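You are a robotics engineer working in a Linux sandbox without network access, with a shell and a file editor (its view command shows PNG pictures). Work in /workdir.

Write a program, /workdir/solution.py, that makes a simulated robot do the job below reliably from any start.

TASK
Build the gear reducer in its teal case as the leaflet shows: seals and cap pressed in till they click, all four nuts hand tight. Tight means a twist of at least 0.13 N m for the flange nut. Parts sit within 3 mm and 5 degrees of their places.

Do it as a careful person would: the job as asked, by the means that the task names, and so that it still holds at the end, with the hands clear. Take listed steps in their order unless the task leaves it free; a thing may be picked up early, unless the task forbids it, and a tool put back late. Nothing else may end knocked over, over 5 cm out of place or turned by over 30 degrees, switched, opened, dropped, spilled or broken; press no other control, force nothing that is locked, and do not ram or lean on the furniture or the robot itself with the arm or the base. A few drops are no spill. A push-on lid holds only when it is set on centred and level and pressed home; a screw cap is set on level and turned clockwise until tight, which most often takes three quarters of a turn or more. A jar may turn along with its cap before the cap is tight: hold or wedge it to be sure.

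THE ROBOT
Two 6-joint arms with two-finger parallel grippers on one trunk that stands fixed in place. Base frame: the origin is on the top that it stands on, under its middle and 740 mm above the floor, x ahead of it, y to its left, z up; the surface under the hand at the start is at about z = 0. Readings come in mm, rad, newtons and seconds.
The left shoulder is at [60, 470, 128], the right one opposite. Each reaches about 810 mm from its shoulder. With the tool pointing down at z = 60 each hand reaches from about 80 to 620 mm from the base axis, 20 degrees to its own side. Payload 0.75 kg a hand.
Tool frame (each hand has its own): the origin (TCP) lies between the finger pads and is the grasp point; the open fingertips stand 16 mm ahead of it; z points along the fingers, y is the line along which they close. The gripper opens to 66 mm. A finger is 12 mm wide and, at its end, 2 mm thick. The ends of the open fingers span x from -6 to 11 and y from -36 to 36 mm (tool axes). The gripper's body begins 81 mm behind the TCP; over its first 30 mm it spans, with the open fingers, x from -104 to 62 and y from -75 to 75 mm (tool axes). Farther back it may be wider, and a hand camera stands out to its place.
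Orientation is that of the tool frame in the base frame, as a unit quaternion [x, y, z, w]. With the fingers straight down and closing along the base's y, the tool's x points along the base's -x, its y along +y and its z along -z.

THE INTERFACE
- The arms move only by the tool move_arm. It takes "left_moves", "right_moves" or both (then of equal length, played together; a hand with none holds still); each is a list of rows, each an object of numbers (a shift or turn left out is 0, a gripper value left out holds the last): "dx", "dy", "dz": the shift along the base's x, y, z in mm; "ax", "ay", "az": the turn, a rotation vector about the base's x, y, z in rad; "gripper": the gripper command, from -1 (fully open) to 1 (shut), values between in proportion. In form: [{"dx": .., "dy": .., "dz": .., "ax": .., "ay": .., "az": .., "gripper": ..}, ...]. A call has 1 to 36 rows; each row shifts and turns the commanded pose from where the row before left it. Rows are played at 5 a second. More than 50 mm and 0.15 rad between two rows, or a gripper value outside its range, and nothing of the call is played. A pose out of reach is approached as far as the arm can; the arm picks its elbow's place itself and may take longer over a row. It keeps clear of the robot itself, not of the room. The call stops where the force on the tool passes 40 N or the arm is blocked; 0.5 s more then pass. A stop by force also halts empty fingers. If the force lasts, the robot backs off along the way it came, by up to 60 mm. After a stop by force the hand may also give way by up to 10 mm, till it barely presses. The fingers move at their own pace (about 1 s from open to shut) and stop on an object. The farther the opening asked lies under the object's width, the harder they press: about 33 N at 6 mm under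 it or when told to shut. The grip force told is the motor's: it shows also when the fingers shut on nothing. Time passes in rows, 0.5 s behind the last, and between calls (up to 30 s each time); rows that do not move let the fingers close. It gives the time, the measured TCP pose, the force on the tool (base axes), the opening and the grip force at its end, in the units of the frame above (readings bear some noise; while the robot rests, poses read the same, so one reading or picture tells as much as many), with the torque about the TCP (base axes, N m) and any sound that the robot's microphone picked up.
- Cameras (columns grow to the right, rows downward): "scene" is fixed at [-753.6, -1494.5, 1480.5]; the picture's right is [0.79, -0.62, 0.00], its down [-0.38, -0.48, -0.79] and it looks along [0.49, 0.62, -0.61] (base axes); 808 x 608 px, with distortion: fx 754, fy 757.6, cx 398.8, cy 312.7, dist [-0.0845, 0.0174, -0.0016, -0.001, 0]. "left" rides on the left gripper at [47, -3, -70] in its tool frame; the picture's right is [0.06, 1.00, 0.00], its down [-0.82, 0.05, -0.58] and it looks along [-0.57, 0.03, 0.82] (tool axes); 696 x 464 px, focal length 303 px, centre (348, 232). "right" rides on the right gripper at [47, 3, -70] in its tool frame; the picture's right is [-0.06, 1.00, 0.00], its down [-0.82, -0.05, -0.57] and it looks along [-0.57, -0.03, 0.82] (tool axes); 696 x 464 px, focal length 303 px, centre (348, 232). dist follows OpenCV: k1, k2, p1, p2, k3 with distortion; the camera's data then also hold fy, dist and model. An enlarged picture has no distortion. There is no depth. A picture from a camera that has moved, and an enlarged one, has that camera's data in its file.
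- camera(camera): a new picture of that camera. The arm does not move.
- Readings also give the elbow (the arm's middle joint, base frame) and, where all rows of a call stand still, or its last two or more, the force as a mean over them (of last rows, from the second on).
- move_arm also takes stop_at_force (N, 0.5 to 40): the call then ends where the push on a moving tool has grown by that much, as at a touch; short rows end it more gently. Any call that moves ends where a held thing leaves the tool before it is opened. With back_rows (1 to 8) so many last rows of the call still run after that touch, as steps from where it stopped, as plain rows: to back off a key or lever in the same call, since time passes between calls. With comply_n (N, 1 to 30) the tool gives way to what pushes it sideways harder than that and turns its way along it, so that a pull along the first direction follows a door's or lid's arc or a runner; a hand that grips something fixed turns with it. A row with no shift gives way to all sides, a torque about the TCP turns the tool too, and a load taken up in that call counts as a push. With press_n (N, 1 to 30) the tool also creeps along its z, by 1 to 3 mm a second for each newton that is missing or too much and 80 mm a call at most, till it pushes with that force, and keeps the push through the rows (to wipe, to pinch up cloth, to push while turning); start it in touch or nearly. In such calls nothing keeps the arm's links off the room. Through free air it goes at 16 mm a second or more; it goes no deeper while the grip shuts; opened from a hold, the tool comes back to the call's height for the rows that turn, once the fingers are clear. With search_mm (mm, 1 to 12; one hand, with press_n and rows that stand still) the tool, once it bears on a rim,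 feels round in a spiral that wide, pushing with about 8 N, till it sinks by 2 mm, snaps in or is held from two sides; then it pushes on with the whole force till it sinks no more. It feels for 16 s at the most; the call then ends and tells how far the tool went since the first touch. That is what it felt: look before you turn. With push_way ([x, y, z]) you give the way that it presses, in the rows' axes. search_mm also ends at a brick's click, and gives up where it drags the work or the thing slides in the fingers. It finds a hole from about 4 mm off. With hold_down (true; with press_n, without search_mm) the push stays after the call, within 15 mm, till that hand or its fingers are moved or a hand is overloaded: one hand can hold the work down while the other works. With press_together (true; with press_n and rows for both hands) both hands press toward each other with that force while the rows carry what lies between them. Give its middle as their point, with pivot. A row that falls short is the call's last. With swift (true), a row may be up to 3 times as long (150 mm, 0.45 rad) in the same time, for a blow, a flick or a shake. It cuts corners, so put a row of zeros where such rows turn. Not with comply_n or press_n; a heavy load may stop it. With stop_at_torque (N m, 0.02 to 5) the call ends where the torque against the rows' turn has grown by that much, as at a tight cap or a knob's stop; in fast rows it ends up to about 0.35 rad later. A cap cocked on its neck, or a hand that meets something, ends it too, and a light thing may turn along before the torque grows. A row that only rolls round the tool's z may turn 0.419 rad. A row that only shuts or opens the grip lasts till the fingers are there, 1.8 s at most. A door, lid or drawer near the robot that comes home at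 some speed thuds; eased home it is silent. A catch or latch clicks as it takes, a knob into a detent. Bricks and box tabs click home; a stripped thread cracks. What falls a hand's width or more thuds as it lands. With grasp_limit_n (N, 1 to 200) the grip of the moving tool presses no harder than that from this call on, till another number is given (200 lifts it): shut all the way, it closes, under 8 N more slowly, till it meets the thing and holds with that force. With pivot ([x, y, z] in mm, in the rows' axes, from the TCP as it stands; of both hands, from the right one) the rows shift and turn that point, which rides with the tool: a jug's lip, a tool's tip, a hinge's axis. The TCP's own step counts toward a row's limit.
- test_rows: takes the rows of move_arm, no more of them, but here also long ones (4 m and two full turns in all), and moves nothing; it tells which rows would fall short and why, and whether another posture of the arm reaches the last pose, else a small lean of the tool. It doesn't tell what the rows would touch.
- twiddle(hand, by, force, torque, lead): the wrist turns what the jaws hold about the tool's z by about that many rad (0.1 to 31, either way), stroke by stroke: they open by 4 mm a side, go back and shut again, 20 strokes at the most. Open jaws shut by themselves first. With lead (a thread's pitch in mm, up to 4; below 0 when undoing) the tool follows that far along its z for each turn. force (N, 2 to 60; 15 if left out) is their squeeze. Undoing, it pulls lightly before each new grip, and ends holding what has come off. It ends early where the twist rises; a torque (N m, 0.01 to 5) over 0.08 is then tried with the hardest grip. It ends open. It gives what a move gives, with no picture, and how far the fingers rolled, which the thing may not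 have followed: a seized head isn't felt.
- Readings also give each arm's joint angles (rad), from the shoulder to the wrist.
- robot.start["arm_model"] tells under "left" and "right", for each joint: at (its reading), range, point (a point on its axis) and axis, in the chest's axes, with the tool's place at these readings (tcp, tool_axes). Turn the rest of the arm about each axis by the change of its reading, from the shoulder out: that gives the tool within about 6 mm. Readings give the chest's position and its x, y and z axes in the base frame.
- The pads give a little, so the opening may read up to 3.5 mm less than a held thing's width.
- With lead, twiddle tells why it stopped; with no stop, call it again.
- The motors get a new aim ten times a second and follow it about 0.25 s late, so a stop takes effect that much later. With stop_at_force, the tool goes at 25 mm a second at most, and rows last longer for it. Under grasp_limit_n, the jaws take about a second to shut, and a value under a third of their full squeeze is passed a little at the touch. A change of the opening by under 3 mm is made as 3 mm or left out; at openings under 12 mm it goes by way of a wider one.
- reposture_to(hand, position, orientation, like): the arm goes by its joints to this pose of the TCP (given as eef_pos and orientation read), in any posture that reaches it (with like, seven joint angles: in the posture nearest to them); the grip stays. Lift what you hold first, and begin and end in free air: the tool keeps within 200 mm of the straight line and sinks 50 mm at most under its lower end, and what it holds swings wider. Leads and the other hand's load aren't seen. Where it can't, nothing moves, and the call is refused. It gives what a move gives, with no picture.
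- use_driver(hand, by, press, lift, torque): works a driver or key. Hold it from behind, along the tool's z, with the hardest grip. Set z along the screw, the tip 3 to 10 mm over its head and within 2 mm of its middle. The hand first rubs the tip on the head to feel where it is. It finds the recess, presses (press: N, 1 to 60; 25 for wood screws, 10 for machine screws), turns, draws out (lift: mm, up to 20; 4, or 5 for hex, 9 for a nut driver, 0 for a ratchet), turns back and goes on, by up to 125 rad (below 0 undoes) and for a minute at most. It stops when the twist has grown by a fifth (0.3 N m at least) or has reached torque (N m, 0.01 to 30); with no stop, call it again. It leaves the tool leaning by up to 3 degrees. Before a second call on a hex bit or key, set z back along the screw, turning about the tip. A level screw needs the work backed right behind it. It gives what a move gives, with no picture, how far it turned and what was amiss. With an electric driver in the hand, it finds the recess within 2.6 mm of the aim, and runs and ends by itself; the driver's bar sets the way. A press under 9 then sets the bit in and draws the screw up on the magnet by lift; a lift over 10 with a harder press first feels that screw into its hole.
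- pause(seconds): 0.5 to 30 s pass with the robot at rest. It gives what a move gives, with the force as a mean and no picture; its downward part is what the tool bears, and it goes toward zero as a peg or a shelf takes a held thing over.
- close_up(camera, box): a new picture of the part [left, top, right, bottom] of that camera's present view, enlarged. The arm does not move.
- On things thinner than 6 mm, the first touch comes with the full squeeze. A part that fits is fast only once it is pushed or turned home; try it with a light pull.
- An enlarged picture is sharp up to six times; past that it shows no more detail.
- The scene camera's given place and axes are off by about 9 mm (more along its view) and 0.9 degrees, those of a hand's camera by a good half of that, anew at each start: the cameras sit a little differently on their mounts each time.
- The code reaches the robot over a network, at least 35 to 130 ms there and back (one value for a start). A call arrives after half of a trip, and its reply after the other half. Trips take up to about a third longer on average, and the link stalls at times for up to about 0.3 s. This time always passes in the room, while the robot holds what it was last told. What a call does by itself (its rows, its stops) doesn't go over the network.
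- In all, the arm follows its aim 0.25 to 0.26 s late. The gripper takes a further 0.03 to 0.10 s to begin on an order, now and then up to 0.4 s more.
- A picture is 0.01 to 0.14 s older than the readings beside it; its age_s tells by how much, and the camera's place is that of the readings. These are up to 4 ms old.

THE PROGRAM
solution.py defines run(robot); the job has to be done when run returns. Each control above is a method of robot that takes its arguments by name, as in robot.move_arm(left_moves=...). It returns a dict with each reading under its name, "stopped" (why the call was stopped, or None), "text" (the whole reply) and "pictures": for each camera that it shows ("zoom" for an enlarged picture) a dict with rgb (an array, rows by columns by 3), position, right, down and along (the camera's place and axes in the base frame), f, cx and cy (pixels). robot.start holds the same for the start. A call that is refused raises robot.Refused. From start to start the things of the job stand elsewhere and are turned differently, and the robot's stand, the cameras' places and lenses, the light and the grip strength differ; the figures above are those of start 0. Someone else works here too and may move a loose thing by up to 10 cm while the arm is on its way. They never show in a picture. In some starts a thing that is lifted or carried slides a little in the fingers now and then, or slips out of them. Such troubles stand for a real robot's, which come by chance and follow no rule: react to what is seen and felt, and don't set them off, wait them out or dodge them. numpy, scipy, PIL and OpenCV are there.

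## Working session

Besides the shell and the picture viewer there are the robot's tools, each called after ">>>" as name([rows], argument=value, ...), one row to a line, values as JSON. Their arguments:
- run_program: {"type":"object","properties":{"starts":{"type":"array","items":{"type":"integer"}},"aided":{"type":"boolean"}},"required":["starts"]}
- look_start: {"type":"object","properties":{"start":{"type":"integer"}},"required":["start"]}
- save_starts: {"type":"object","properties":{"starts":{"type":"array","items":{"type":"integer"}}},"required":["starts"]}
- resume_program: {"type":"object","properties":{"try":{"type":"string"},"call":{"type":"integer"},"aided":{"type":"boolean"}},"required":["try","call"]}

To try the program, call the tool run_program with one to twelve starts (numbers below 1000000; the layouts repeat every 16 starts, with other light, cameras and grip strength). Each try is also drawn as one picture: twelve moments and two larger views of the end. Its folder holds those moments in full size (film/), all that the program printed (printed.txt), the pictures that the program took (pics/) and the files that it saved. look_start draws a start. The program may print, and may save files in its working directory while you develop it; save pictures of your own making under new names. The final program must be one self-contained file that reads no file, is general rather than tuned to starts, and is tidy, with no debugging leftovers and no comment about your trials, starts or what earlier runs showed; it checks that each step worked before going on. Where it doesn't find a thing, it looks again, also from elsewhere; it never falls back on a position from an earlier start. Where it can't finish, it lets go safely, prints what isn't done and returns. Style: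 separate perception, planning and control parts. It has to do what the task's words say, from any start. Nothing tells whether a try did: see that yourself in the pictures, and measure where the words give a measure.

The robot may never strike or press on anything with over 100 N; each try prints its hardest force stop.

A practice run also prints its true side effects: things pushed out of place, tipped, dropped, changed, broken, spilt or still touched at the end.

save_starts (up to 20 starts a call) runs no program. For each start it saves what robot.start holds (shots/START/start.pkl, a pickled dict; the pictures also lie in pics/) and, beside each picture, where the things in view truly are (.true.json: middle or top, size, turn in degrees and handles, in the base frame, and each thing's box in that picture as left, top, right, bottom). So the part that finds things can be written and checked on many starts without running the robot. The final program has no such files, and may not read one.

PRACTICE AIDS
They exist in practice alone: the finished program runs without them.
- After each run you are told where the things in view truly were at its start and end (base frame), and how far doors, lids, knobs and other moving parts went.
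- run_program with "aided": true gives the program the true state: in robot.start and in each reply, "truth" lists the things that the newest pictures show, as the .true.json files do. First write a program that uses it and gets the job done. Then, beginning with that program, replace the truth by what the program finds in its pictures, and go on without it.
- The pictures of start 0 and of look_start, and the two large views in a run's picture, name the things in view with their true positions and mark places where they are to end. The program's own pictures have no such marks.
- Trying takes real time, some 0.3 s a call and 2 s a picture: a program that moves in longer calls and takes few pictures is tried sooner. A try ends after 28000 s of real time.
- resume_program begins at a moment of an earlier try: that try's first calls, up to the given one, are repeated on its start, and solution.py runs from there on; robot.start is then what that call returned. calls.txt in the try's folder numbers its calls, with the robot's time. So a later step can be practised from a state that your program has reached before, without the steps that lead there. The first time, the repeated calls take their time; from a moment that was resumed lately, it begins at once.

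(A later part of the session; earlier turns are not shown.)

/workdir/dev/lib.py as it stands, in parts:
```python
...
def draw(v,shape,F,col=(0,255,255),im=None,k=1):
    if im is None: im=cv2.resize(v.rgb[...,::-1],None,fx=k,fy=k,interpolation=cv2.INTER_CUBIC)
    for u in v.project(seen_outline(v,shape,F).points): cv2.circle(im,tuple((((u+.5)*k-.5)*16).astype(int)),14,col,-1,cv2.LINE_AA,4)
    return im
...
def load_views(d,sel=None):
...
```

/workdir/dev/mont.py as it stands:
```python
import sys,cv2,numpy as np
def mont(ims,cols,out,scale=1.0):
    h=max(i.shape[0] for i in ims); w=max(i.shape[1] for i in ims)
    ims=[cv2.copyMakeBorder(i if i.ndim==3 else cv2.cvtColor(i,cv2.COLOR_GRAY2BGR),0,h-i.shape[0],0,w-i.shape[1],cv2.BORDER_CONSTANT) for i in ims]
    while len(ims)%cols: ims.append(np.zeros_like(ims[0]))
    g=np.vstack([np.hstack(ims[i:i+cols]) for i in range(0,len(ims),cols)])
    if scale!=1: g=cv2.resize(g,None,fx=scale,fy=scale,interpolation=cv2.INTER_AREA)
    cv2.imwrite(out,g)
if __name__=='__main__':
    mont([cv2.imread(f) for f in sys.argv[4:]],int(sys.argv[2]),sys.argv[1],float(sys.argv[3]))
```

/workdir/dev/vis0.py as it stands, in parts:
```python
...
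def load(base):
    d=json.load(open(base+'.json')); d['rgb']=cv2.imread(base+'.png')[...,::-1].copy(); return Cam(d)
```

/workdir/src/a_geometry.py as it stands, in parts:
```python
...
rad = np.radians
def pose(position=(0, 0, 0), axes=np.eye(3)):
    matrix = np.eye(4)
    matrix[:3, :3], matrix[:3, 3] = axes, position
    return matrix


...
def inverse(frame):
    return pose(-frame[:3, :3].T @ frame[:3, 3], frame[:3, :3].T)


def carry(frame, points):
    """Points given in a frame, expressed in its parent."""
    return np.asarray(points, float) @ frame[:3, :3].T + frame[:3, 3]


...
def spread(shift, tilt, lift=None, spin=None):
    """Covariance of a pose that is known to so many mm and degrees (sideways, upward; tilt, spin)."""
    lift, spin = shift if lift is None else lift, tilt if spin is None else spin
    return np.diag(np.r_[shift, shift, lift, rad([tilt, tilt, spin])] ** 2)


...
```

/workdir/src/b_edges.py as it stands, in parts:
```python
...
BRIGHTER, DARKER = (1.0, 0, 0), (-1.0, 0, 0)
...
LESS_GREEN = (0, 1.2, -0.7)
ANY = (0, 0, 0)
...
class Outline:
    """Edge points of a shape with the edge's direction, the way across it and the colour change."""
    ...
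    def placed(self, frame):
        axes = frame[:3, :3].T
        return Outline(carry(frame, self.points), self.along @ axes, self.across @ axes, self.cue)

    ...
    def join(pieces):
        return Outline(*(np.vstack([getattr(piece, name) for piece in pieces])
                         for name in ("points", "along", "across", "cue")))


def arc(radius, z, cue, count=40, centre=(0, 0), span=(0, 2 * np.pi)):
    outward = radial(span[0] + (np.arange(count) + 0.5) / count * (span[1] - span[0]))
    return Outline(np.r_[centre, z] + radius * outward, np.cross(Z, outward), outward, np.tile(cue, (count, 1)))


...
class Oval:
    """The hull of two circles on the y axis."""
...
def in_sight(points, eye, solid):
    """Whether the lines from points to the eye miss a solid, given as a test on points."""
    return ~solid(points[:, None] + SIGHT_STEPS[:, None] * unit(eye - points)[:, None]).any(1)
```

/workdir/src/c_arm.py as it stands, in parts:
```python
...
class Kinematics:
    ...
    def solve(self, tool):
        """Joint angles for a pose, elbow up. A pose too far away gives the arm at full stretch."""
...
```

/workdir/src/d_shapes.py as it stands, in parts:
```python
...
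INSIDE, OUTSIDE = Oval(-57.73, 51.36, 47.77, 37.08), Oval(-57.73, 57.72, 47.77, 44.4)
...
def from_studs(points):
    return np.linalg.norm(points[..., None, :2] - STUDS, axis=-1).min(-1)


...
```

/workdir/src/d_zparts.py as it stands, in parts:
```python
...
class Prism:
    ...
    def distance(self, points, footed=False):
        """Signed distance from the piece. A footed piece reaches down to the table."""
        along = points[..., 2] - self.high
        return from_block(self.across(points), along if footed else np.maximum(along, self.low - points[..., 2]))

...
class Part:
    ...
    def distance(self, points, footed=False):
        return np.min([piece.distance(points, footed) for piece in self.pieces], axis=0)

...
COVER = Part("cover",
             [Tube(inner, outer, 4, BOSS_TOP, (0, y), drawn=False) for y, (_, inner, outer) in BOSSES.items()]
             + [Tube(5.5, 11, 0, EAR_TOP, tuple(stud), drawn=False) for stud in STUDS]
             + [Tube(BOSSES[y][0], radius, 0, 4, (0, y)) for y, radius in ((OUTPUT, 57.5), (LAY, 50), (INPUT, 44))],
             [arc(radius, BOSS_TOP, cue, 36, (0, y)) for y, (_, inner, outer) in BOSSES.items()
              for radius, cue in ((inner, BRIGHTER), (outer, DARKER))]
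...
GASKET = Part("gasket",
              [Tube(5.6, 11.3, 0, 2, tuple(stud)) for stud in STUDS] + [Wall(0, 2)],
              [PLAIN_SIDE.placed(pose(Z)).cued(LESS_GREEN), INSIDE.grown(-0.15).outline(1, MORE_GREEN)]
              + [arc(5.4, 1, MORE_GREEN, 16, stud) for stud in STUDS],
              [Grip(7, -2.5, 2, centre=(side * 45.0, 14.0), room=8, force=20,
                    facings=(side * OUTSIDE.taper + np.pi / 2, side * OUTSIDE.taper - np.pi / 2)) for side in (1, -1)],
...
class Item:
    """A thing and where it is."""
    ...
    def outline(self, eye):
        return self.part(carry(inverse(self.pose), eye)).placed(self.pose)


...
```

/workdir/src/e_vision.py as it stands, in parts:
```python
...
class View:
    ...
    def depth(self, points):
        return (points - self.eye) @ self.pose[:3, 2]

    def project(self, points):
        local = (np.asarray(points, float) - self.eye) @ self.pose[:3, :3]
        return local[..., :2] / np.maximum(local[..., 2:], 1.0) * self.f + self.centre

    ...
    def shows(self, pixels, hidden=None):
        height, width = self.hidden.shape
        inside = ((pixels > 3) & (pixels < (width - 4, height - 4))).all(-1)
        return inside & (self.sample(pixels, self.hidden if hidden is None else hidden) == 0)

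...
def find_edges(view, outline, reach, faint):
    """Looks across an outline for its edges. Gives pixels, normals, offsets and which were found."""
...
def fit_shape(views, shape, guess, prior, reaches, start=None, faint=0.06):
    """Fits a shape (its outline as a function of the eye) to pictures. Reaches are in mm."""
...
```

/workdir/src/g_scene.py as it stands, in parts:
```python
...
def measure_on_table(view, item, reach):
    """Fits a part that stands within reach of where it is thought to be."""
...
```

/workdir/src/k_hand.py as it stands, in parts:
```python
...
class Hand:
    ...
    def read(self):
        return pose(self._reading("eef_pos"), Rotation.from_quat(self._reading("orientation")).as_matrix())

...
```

View /workdir/pics/a.png

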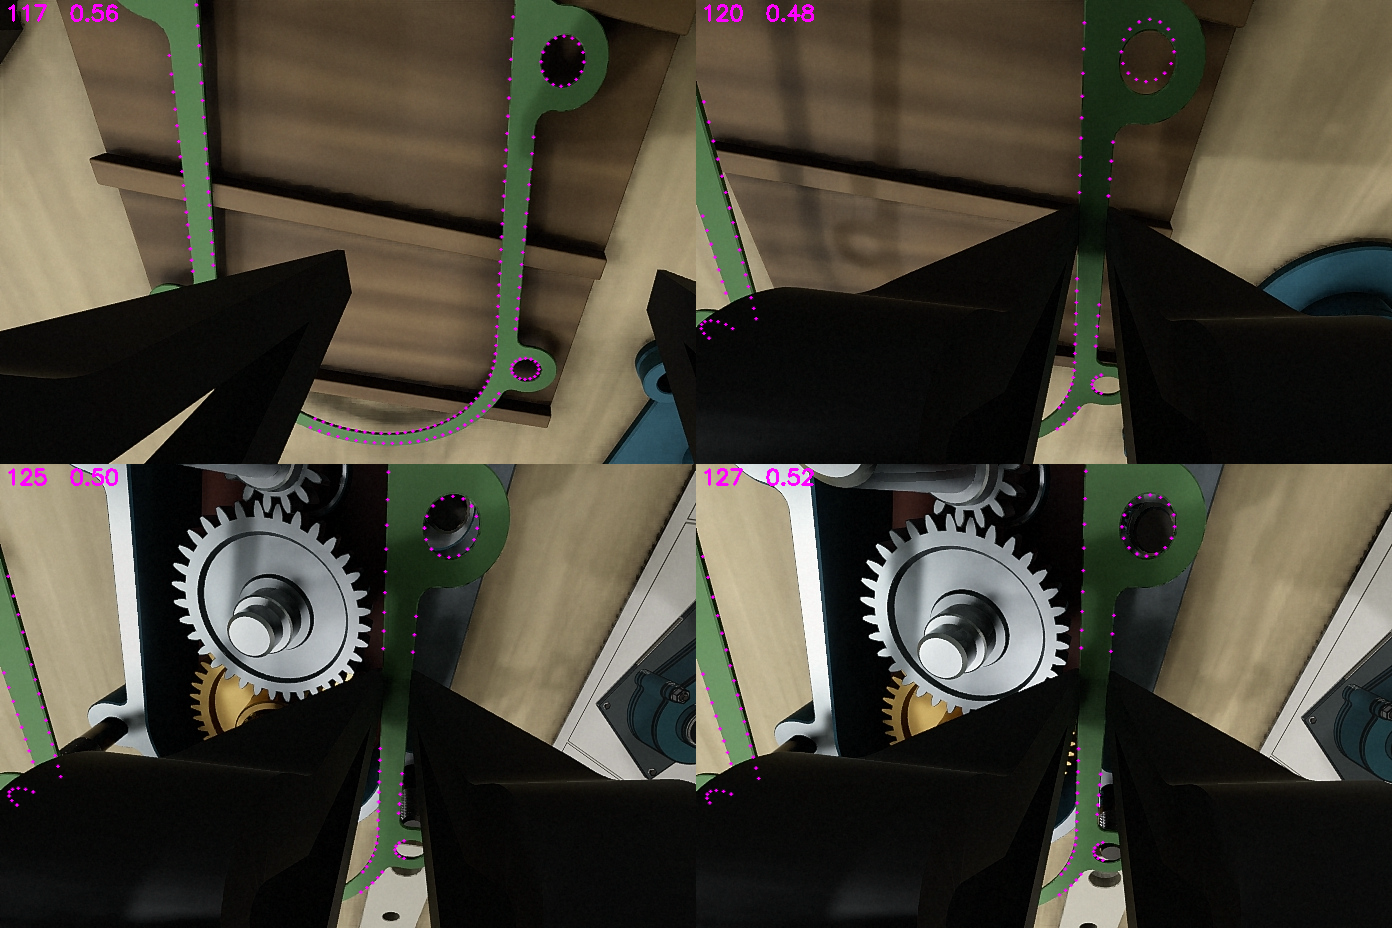

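```bash
cd /workdir; cat > dev/t_gask.py <<'E'
exec(open('/workdir/dev/lib.py').read())
def flipped(o): return Outline(o.points,o.along,-o.across,o.cue)
def border(p):
    I=Oval(*p[:4]); O=Oval(*p[4:8]); S=np.array([[-p[10],p[11]],[p[10],p[11]],[-p[12],p[13]],[p[12],p[13]]])
    out=O.outline(0,LESS_GREEN); out=out[KEEP]
    return Outline.join([flipped(I.outline(0,LESS_GREEN)),out]+[flipped(arc(p[8],0,LESS_GREEN,24,s)) for s in S]+[arc(p[9],0,LESS_GREEN,16,s,((0 if s[0]>0 else np.pi)-1.3,(0 if s[0]>0 else np.pi)+1.3)) for s in S])
KEEP=from_studs(OUTSIDE.outline(0,ANY).points)>17
def sil(o,eye):
    up=((eye-o.points)*o.across).sum(1)<0
    return Outline(o.points+2*up[:,None]*Z,o.along,o.across,o.cue)
p=np.array([-57.73,50.8,47.77,36.6,-57.73,58.1,47.77,44.4,5.5,11.3,63.65,-57.57,51,44.06])
def fits_of(d):
    F={}
    with open(f'/workdir/runs/{d}/fits.pkl','rb') as f:
        while True:
            try: e=pickle.load(f)
            except EOFError: break
            if (e[0],e[1]) not in F or e[2]>F[e[0],e[1]][2]: F[e[0],e[1]]=e
    return F
items=[]
for d in ('020_start9','020_start7','020_start0','038_start9'):
    F=fits_of(d); ns=[n for n,k in F if k=='gasket'][:2 if d<'03' else 1]
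    for v in load_views(d,lambda e:e['n'] in ns): items.append([v,F[v.e['n'],'gasket'][4]])
for s in (0,3,12):
    for v in load_views(f'010_start{s}',lambda e:e['tag'].startswith('green')):
        t=[t for t in v.e['truth'] if t['name']==v.e['tag']][0]; F=pose([t['centre'][0],t['centre'][1]+12,10])
        items.append([v,measure_on_table(v,Item(GASKET,F),9).pose])
print(len(items))
for it in range(4):
    shape=lambda eye: sil(border(p),eye)
    for i in items:
        f=fit_shape(i[0],shape,i[1],spread(3,.3,1,3),[2,1.5,1,.8,.6]); i[1]=f.pose; print(round(f.share,2),end=' ')
    rows=[];rhs=[];N=len(p)+6*len(items)
    for k,(v,F) in enumerate(items):
        eye=carry(inverse(F),v.eye); b=border(p); o=sil(b,eye).placed(F); keep=v.shows(v.project(o.points)); o=o[keep]
        sc=v.f/np.median(v.depth(o.points)); px,nn,off,ok=find_edges(v,o,max(2,1.0*sc),.1)
        g=np.c_[nn,-(nn*(px-v.centre)/v.f).sum(1)]@v.pose[:3,:3].T
        A=np.zeros((len(o),N)); A[:,len(p)+6*k:len(p)+6*k+6]=np.c_[g,np.cross(o.points-F[:3,3],g)]
        for j in range(len(p)): A[:,j]=(((border(p+.01*np.eye(len(p))[j]).points-b.points)[keep]@F[:3,:3].T)*g).sum(1)/.01
        rows.append(A[ok]); rhs.append((off*v.depth(o.points)/v.f)[ok])
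    A=np.vstack(rows); b=np.concatenate(rhs); P=np.r_[[1]*10,[.02]*4 if len(sys.argv)<2 else [.02,.02,1,1],np.tile([3,3,1,rad(.3),rad(.3),.1],len(items))]; x=np.zeros(N)
    for s in(.6,.4,.3,.2,.2,.15,.15):
        w=1/(1+((b-A@x)/s)**2)**2/.3**2; H=A.T@(A*w[:,None])+np.diag(P**-2.); x=np.linalg.solve(H,A.T@(w*b))
    p=p+x[:len(p)]; print(p)
mont([draw(v,shape,F,(255,0,255)) for v,F in items[::max(1,len(items)//4)][:4]],2,'/workdir/pics/a.png',1)
E
rm -f pics/a.png; python dev/t_gask.py 1
```

```text
6
0.69 0.67 0.58 0.58 0.69 0.71 [-57.8   50.36  48.06  36.53 -57.    58.42  47.37  44.66   5.2   11.54  63.65 -57.57  50.78  44.14]
0.74 0.72 0.73 0.74 0.85 0.92 [-57.64  50.35  48.42  36.35 -56.86  58.39  47.41  44.68   4.92  11.56  63.65 -57.57  50.88  44.  ]
0.64 0.63 0.62 0.88 0.97 0.99 [-57.68  50.34  48.43  36.31 -56.88  58.4   47.38  44.66   4.86  11.57  63.65 -57.57  50.87  43.93]
0.61 0.63 0.61 0.89 0.97 0.99 [-57.69  50.34  48.42  36.29 -56.9   58.39  47.35  44.66   4.84  11.58  63.65 -57.57  50.85  43.92]
```

View /workdir/pics/a.png

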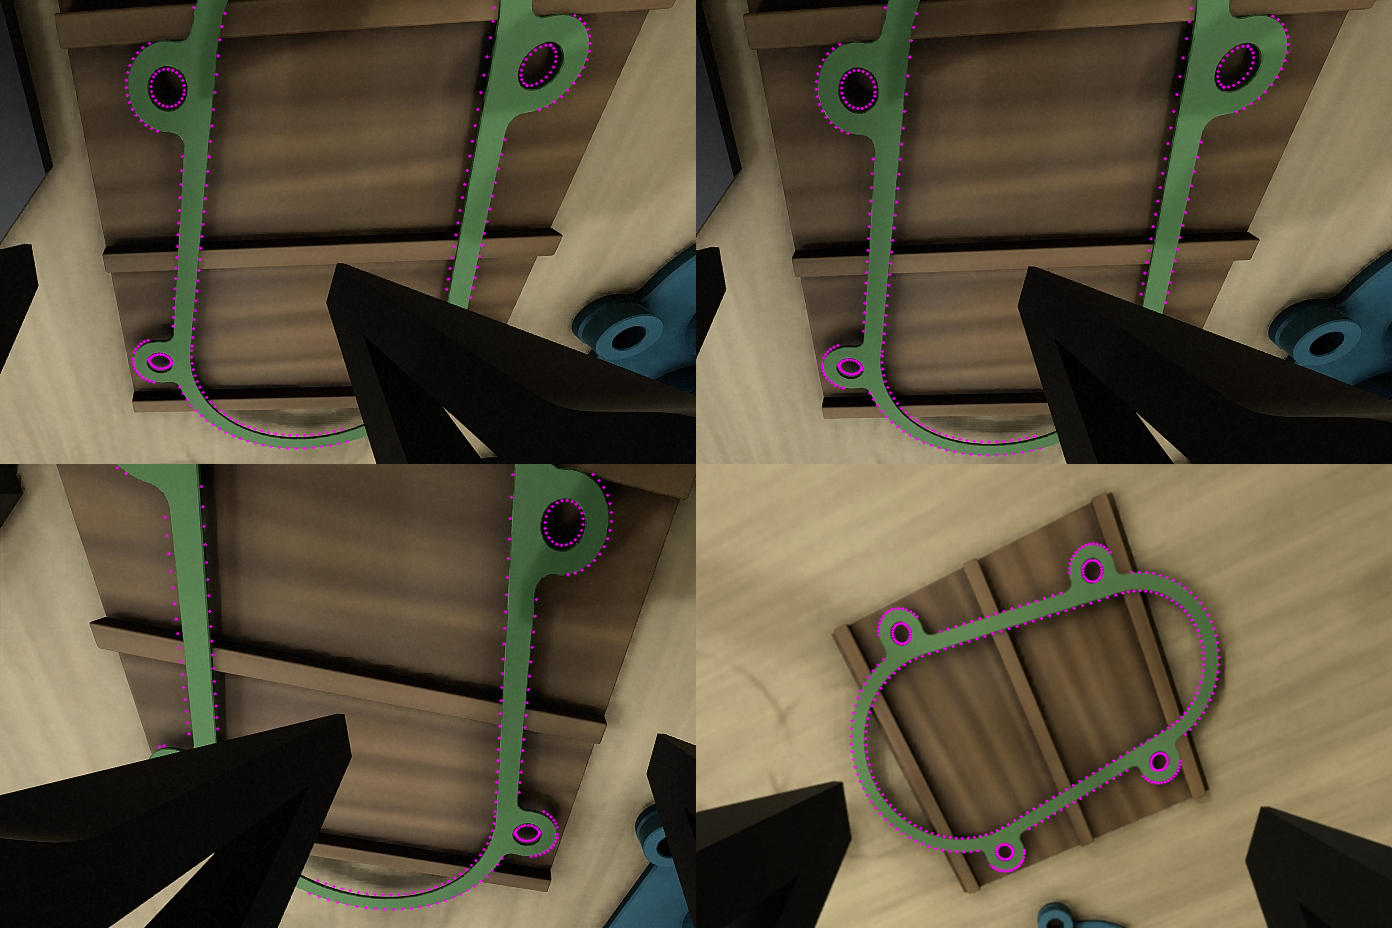

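```bash
cd /workdir; python - <<'E'
s=open('dev/t_gask.py').read()
s=s.replace("return Outline(o.points+2*up[:,None]*Z,o.along,o.across,o.cue)","return Outline(o.points+2*Z,o.along,o.across,np.where(up[:,None],ANY,DARKER))")
s=s.replace("for s in (0,3,12):","for d in ('038_start9',):\n    F=fits_of(d)\n    for v in load_views(d,lambda e:e['n'] in (120,121,125,127)): items.append([v,F[v.e['n'],'gasket'][4]]); v.free=1\nfor s in (0,3,12):")
s=s.replace("spread(3,.3,1,3),[2,1.5,1,.8,.6])","spread(3,3,3,3) if hasattr(i[0],'free') else spread(3,.3,1,3),[3,2,1.5,1,.8,.6])")
s=s.replace("np.tile([3,3,1,rad(.3),rad(.3),.1],len(items))","np.concatenate([[3,3,3,.05,.05,.1] if hasattr(v,'free') else [3,3,1,rad(.3),rad(.3),.1] for v,F in items])")
s=s.replace("items[::max(1,len(items)//4)][:4]","[items[k] for k in (0,2,3,5)]")
open('dev/t_gask.py','w').write(s)
E
rm -f pics/a.png; python dev/t_gask.py 1
```

```text
10
0.95 0.93 0.93 0.69 0.62 0.77 0.75 0.84 0.94 0.94 [-57.68  50.73  48.31  36.62 -57.14  58.25  47.72  44.4    5.43  11.48  63.65 -57.57  50.76  43.96]
0.97 0.97 0.97 0.71 0.66 0.74 0.76 0.93 0.98 0.99 [-57.66  50.73  48.36  36.61 -57.11  58.25  47.73  44.39   5.42  11.48  63.65 -57.57  50.76  43.95]
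0.97 0.96 0.97 0.71 0.66 0.73 0.76 0.93 0.97 0.98 [-57.66  50.72  48.38  36.61 -57.11  58.25  47.74  44.39   5.42  11.48  63.65 -57.57  50.76  43.95]
0.96 0.96 0.97 0.71 0.66 0.74 0.77 0.93 0.98 0.98 [-57.66  50.72  48.39  36.6  -57.11  58.24  47.73  44.4    5.42  11.48  63.65 -57.57  50.76  43.95]
```

View /workdir/pics/a.png

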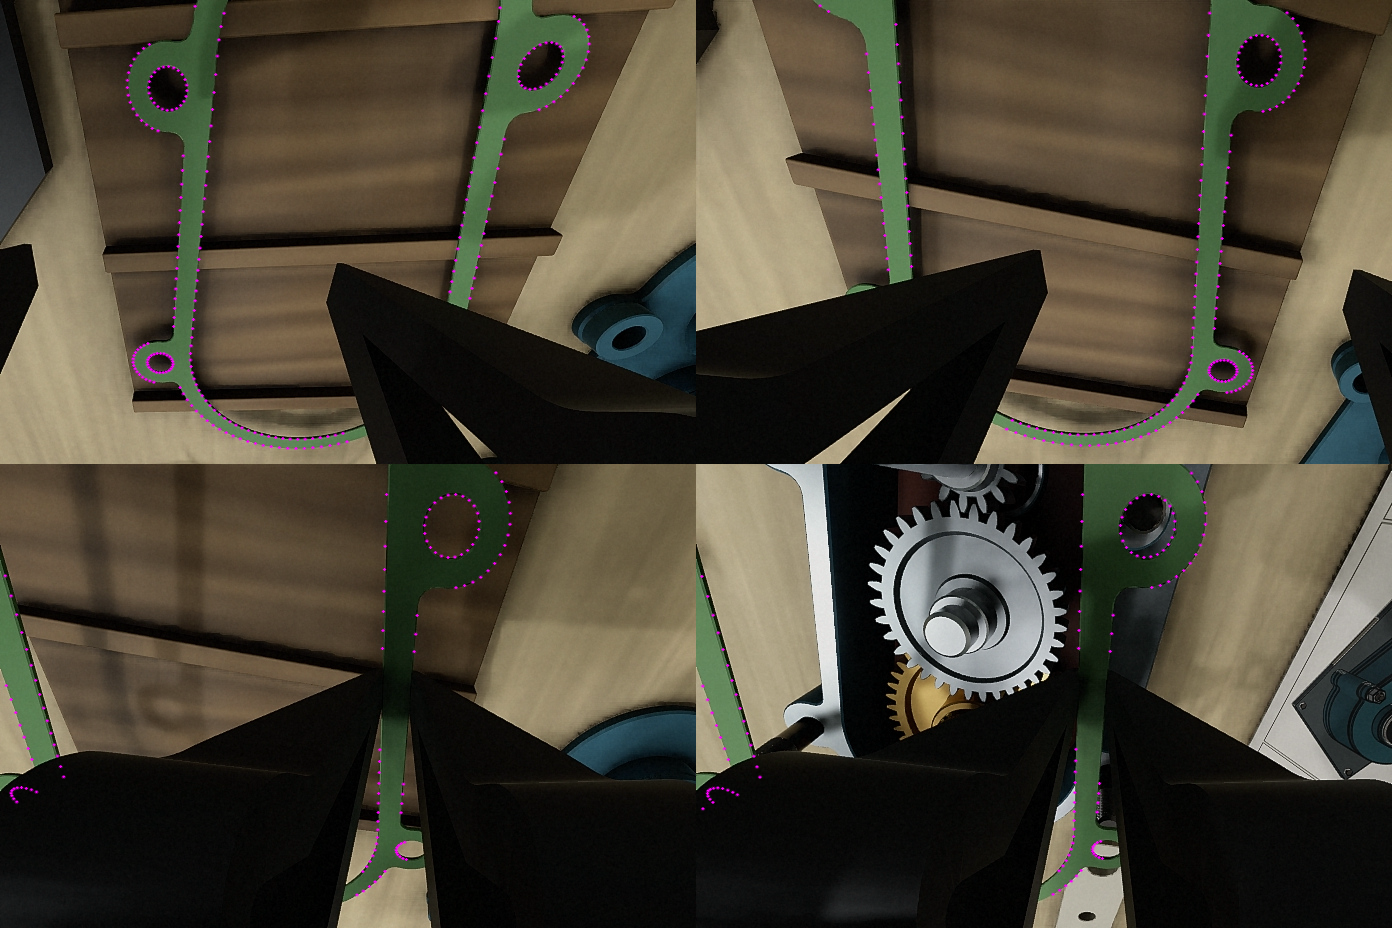

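```bash
cd /workdir; grep -n "cover" runs/020_start9/notes.txt | head; awk '/PLAN cover/{f=1} f' runs/020_start9/notes.txt | head -42 | sed 's/  */ /g' | cut -c1-170
```

```text
234: 445  452 c346 p126 PLAN cover [425. 313.   0.] left 0.0 [  0. -90. -90.] 38.39409843178309
235: 450  456 c348 p127 sight cover 0.43 [-1.44  0.09 -1.25  0.08 -0.12  0.14]
236: 453  458 c351 p128 sight cover 0.44 [ 0.08  0.51 -0.52 -0.02 -0.03  0.04]
260: 525  497 c381 p137 INSPECT cover 0.45 138 [ 0.33 -0.57 -0.42 -0.77 -0.63  0.07]
261: 525  497 c381 p137 TRUTH gear case cover [ -1. -12.] t0 y-90.0 z[70.0, 93.0]
440:1100  773 c595 p205 TRUTH small ball bearing [-0. -0.] t0 y-83.0 z[76.0, 87.0]; small ball bearing [-0. 48.] t0 y-112.0 z[17.0, 28.0]; large ball bearing [ -0. -58.] t0 y-81.0 z[76.0, 88.0]; small ball bearing [-0. -0.] t0 y21.0 z[17.0, 28.0]; small ball bearing [-0. 48.] t0 y83.0 z[76.0, 87.0]; large ball bearing [ -0. -58.] t0 y143.0 z[17.0, 29.0]; hollow output shaft [ -0. -58.] t0 y93.0 z[18.0, 106.0]; input pinion shaft [-0. 48.] t0 y-172.0 z[18.0, 122.0]; layshaft gear [-0. -0.] t0 y50.0 z[18.0, 86.0]; bronze output wheel [ -0. -58.] t0 y94.0 z[32.0, 58.0]; spacer sleeve [ -0. -58.] t0 y4.0 z[58.0, 74.0]; green gasket [ -0. -12.] t0 y-90.0 z[68.0, 70.0]; gear case cover [ -0. -12.] t0 y-90.0 z[70.0, 93.0]; small oil seal [-0. 48.] t0 y-171.0 z[87.0, 95.0]; blind cap [-2.  3.] t1 y-152.0 z[91.0, 100.0]
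 445 452 c346 p126 PLAN cover [425. 313. 0.] left 0.0 [ 0. -90. -90.] 38.39409843178309
 450 456 c348 p127 sight cover 0.43 [-1.44 0.09 -1.25 0.08 -0.12 0.14]
 453 458 c351 p128 sight cover 0.44 [ 0.08 0.51 -0.52 -0.02 -0.03 0.04]
 458 463 c354 p128 at grasp [-0.46 2.84 -0.35 0.02 -0.35 -0.18]
 460 465 c355 p128 gripped 45.8 45.6 [-0.46 2.94 -0.55 0.02 -0.35 -0.18]
 463 466 c357 p129 in hand 0.47 117 [-0.04 0.12 0.29 -0.1 -0.92 -0.05] from plan [-2.99 0.12 -0.26 0.25 -0.94 -0.23]
 472 470 c359 p130 in hand 0.45 111 [-0.08 0.24 0.48 -0.32 0.07 -0.03] from plan [-3.07 0.36 0.22 -0.07 -0.86 -0.26]
 474 470 c360 p131 case seen 0.37 164 [-0.18 0.21 0.26 -0.02 -0.04 0.04]
 477 473 c361 p131 go 68.3 [0. 0.] [-2.13 2.87 60.35 0.46 0.62 0.44] [ 0.9 -0.2 -5.5]
 479 473 c362 p132 in hand 0.46 114 [ 0.04 -0.02 0.1 0.01 0.02 -0.01] from plan [-3.02 0.35 0.32 -0.06 -0.84 -0.27]
 480 473 c363 p133 case seen 0.28 44 [-0.41 -0.38 0.15 -0.01 0.03 -0.01]
 482 475 c364 p133 go 61.3 [0. 0.] [ 1.06 0.13 64.16 -0.44 -0.31 -0.15] [-0.6 1.4 -6.7]
 485 477 c365 p133 go 56.3 [0. 0.] [ 1.36 -0.4 57.74 -0.28 -0.47 -0.31] [ 4.2 -6.4 -3.2]
 488 478 c366 p133 go 48.8 [0. 0.] [-0.99 -0.47 50.94 -0.19 -0.07 -0.14] [ 3.9 -6.4 -2.7]
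 491 480 c367 p133 go 56.3 [0. 0.] [-1.41 -0.57 56.65 -0.19 -0.07 -0.15] [-1.7 1.3 -6.2]
 492 480 c368 p134 in hand 0.45 113 [ 0.2 -0.34 -0.26 0.06 -0.15 0.02] from plan [-2.82 0.01 0.06 -0. -1. -0.25]
 496 482 c369 p134 go 48.8 [0. 0.] [ 1.07 -0.97 53.8 -0.84 -0.48 0.16] [ 4.3 -6.2 -2.8]
 499 484 c370 p134 go 56.3 [0. 0.] [ 1.11 0.09 61.51 -0.68 -0.65 0.23] [-1.6 2.3 -6.6]
 502 486 c371 p134 go 48.8 [0. 0.] [-1.5 0.06 45.99 -0.26 -0.25 0.17] [ 4.4 -6. -2.2]
 502 486 c371 p134 ENTERED 52.3 2
 505 487 c372 p134 go 37.8 [0. 0.] [-2.49 0.73 32.77 -0.09 0.07 0.18] [ 3.6 -5. -4.2]
 508 489 c373 p134 go 30.3 [0. 0.] [-1.38 -0.64 28.96 -0.5 -0.17 0.34] [ 5.2 -5.9 -1.6]
 508 489 c373 p134 ENTERED 33.8 0
 513 492 c374 p134 go 0.0 [0. 0.] [-0.75 1.23 2.11 -0.84 -0.49 0.19] [ 4.5 -5.2 -1.2]
 514 492 c375 p135 in hand 0.46 113 [-0.03 0.23 -0.18 0.14 0.44 0.11] from plan [-2.85 0.24 -0.13 0.14 -0.56 -0.14]
 514 492 c375 p135 miss [-0.52 1.19 2.29 -0.39 -0.34 0.08]
 525 497 c381 p137 INSPECT cover 0.45 138 [ 0.33 -0.57 -0.42 -0.77 -0.63 0.07]
 525 497 c381 p137 TRUTH gear case cover [ -1. -12.] t0 y-90.0 z[70.0, 93.0]
 525 497 c381 p137 CHECKPOINT 11 381
 525 497 c381 p137 PLAN large bearing [ 368. -389. 0.] right 0.0 [ 4. 230. 60.] 37.93232094931719
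 532 504 c384 p138 sight large bearing 0.87 [-2.4 0.15 -0.71 -0. -0.03 0. ]
 535 507 c387 p139 sight large bearing 0.87 [-0.24 0.19 0. -0. -0.08 0. ]
 539 511 c390 p139 at grasp [-1.31 -0.46 0.25 -0.03 0.01 0.15]
 542 513 c391 p139 gripped 46.2 47.0 [-1.51 -0.46 0.05 -0.04 0.01 0.26]
 545 514 c393 p140 in hand 0.88 120 [-0.55 -0.22 0.32 0.18 -1.33 0.02] from plan [-2.13 -0.22 0.49 0.16 -1.35 0.28]
 552 518 c395 p141 in hand 0.78 105 [ 0.68 -0.02 0.09 -0.02 -0.05 0.01] from plan [-1.45 -0.24 0.58 0.14 -1.4 0.29]
 553 518 c396 p142 case seen 0.59 341 [-0.13 -0.74 -0.33 0.12 -0.14 0.06]
 555 520 c397 p142 go 47.5 [0. 0.] [ 3.23 -1.35 43.48 -0.52 -0. -0.24] [ 2.9 4.5 -0.5]
 556 520 c398 p143 in hand 0.79 107 [-0.38 0.05 -0.17 -0.03 -0.03 -0.01] from plan [-1.83 -0.19 0.42 0.11 -1.42 0.29]
 557 520 c399 p144 case seen 0.6 266 [-0.16 -0.55 -0.49 0.07 -0.12 0.07]
 559 522 c400 p144 go 40.5 [0. 0.] [-0.99 0.75 41.23 -0.37 0.56 0.01] [4.3 6.1 0.2]
 561 523 c401 p144 go 35.5 [0. 0.] [ 0.59 -0.6 35.68 -0.33 -0.22 0.31] [4.3 5.7 0.7]
```

```bash
cd /workdir; rm -f pics/a.png; python dev/show.py 020_start9 128,130,131,137 2 1
```

```text
4
```

View /workdir/pics/a.png

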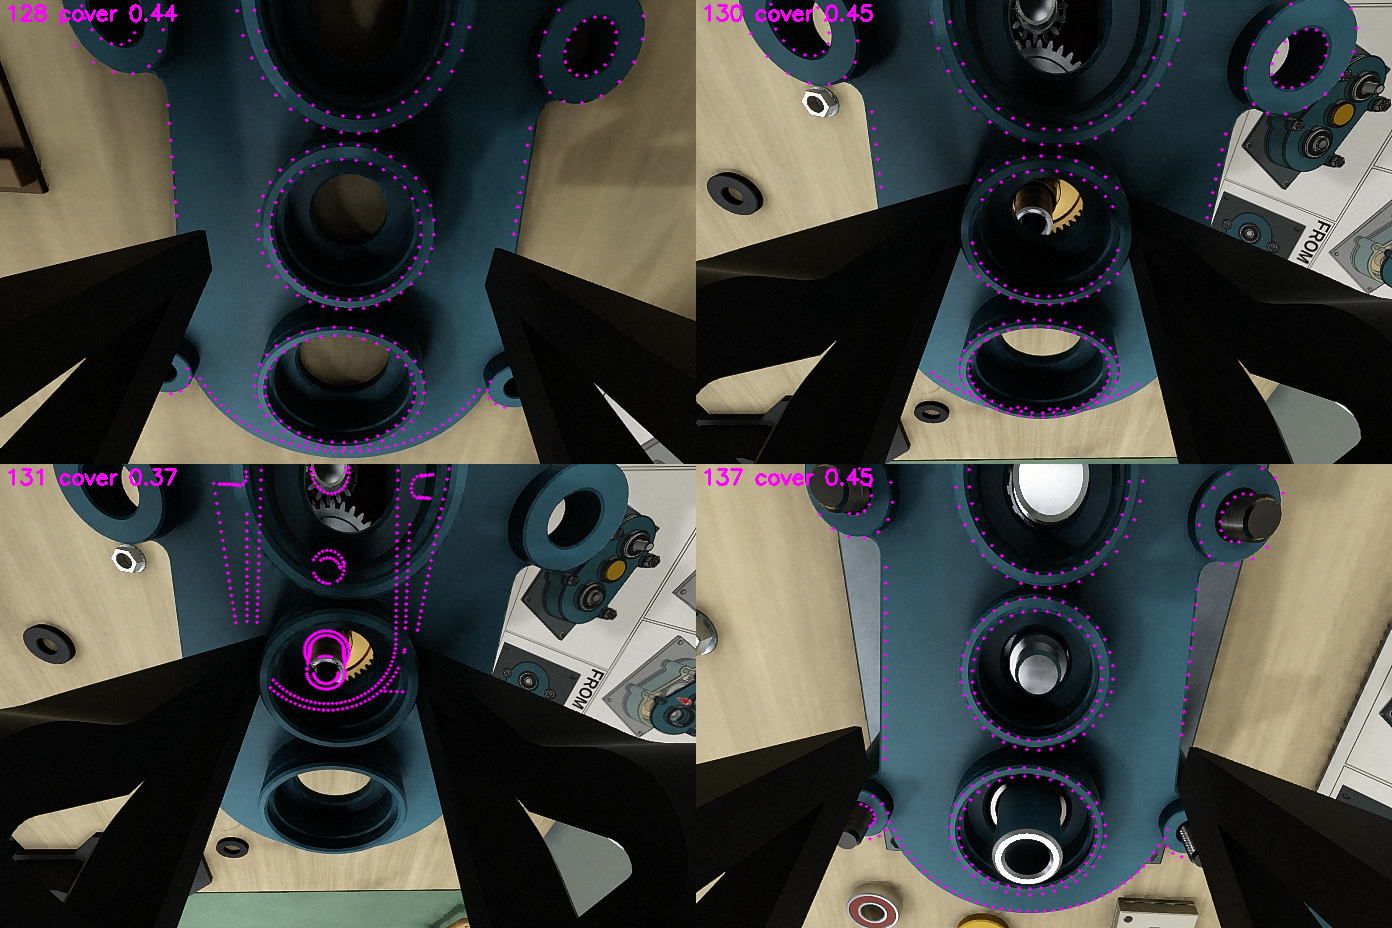

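```bash
cd /workdir; cat > dev/t_cover.py <<'E'
exec(open('/workdir/dev/t_gask.py').read().split("p=np.array")[0])
def fits_of(d):
    F={}
    with open(f'/workdir/runs/{d}/fits.pkl','rb') as f:
        while True:
            try: e=pickle.load(f)
            except EOFError: break
            if (e[0],e[1]) not in F or e[2]>F[e[0],e[1]][2]: F[e[0],e[1]]=e
    return F
names='yl rl ys rs zplate hole ear zear inL outL inS outS ztop sx sy tx ty yo yi'.split()
p=np.array([-58,58.2,48,44.4,6,5.4,11,16.2,25.8,28.7,19.8,22.8,23,63.65,-57.57,50.8,44,-57.7,47.8])
def border(p):
    S=np.array([[-p[13],p[14]],[p[13],p[14]],[-p[15],p[16]],[p[15],p[16]]])
    out=Oval(*p[:4]).outline(p[4],ANY)[KEEP]
    rings=[(p[8],p[9],p[17]),(p[10],p[11],0),(p[10],p[11],p[18])]
    return Outline.join([out]+[flipped(arc(p[5],p[7],ANY,20,s)) for s in S]+[arc(p[6],p[7],ANY,24,s) for s in S]+[e for a,b,y in rings for e in (flipped(arc(a,p[12],DARKER,36,(0,y))),arc(b,p[12],DARKER,36,(0,y)))])
def vis(o,eye): return in_sight(o.points,eye,lambda q:COVER.distance(q)<-.6)
def sil(o,eye):
    up=((eye-o.points)*o.across).sum(1)<0
    return Outline(o.points,o.along,o.across,np.where(up[:,None],o.cue,DARKER))
items=[]
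for d in ('020_start9',):
    F=fits_of(d)
    for v in load_views(d,lambda e:e['n'] in (127,128,129,130,132)):
        items.append([v,F[v.e['n'],'cover'][4]])
        if v.e['n']>128: v.free=1
for s in (0,3,12):
    for v in load_views(f'010_start{s}',lambda e:e['tag'].startswith('gear case')):
        t=[t for t in v.e['truth'] if t['name']==v.e['tag']][0]; F=pose([t['centre'][0],t['centre'][1]+12,0])
        items.append([v,measure_on_table(v,Item(COVER,F),9).pose])
print(len(items))
for it in range(5):
    shape=lambda eye: sil(border(p),eye)[vis(border(p),eye)]
    for i in items:
        f=fit_shape(i[0],shape,i[1],spread(3,3,3,3) if hasattr(i[0],'free') else spread(3,.3,1,3),[2,1.5,1,.8,.6]); i[1]=f.pose; print(round(f.share,2),end=' ')
    rows=[];rhs=[];N=len(p)+6*len(items)
    for k,(v,F) in enumerate(items):
        eye=carry(inverse(F),v.eye); b=border(p); o=sil(b,eye).placed(F); keep=v.shows(v.project(o.points))&vis(b,eye); o=o[keep]
        sc=v.f/np.median(v.depth(o.points)); px,nn,off,ok=find_edges(v,o,max(2,(1.5 if it<2 else .8)*sc),.06)
        g=np.c_[nn,-(nn*(px-v.centre)/v.f).sum(1)]@v.pose[:3,:3].T
        A=np.zeros((len(o),N)); A[:,len(p)+6*k:len(p)+6*k+6]=np.c_[g,np.cross(o.points-F[:3,3],g)]
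        for j in range(len(p)): A[:,j]=(((border(p+.01*np.eye(len(p))[j]).points-b.points)[keep]@F[:3,:3].T)*g).sum(1)/.01
        rows.append(A[ok]); rhs.append((off*v.depth(o.points)/v.f)[ok])
    A=np.vstack(rows); b=np.concatenate(rhs); P=np.r_[[1]*12,.02,.02,.02,[1]*4,np.concatenate([[3,3,3,.05,.05,.1] if hasattr(v,'free') else [3,3,1,rad(.3),rad(.3),.1] for v,F in items])]; x=np.zeros(N)
    for s in(1,.6,.4,.3,.2,.2,.15,.15):
        w=1/(1+((b-A@x)/s)**2)**2/.3**2; H=A.T@(A*w[:,None])+np.diag(P**-2.); x=np.linalg.solve(H,A.T@(w*b))
    p=p+x[:len(p)]; print()
print(dict(zip(names,p.round(2).tolist())))
mont([draw(v,shape,F,(255,0,255)) for v,F in [items[k] for k in (1,3,5,6)]],2,'/workdir/pics/a.png',1)
E
rm -f pics/a.png; python dev/t_cover.py
```

```text
11
0.61 0.54 0.51 0.53 0.54 0.82 0.74 0.91 0.8 0.89 0.83 
0.71 0.67 0.62 0.58 0.61 0.88 0.79 0.95 0.87 0.93 0.89 
0.83 0.77 0.77 0.72 0.75 0.87 0.79 0.92 0.88 0.9 0.9 
0.83 0.8 0.78 0.74 0.76 0.86 0.81 0.9 0.87 0.89 0.9 
0.83 0.8 0.78 0.74 0.76 0.87 0.81 0.9 0.87 0.88 0.9 
{'yl': -57.59, 'rl': 58.04, 'ys': 47.55, 'rs': 44.17, 'zplate': 6.35, 'hole': 5.43, 'ear': 10.85, 'zear': 15.96, 'inL': 25.56, 'outL': 28.45, 'inS': 19.16, 'outS': 22.87, 'ztop': 23.0, 'sx': 63.63, 'sy': -57.61, 'tx': 50.63, 'ty': 43.74, 'yo': -57.75, 'yi': 47.66}
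```

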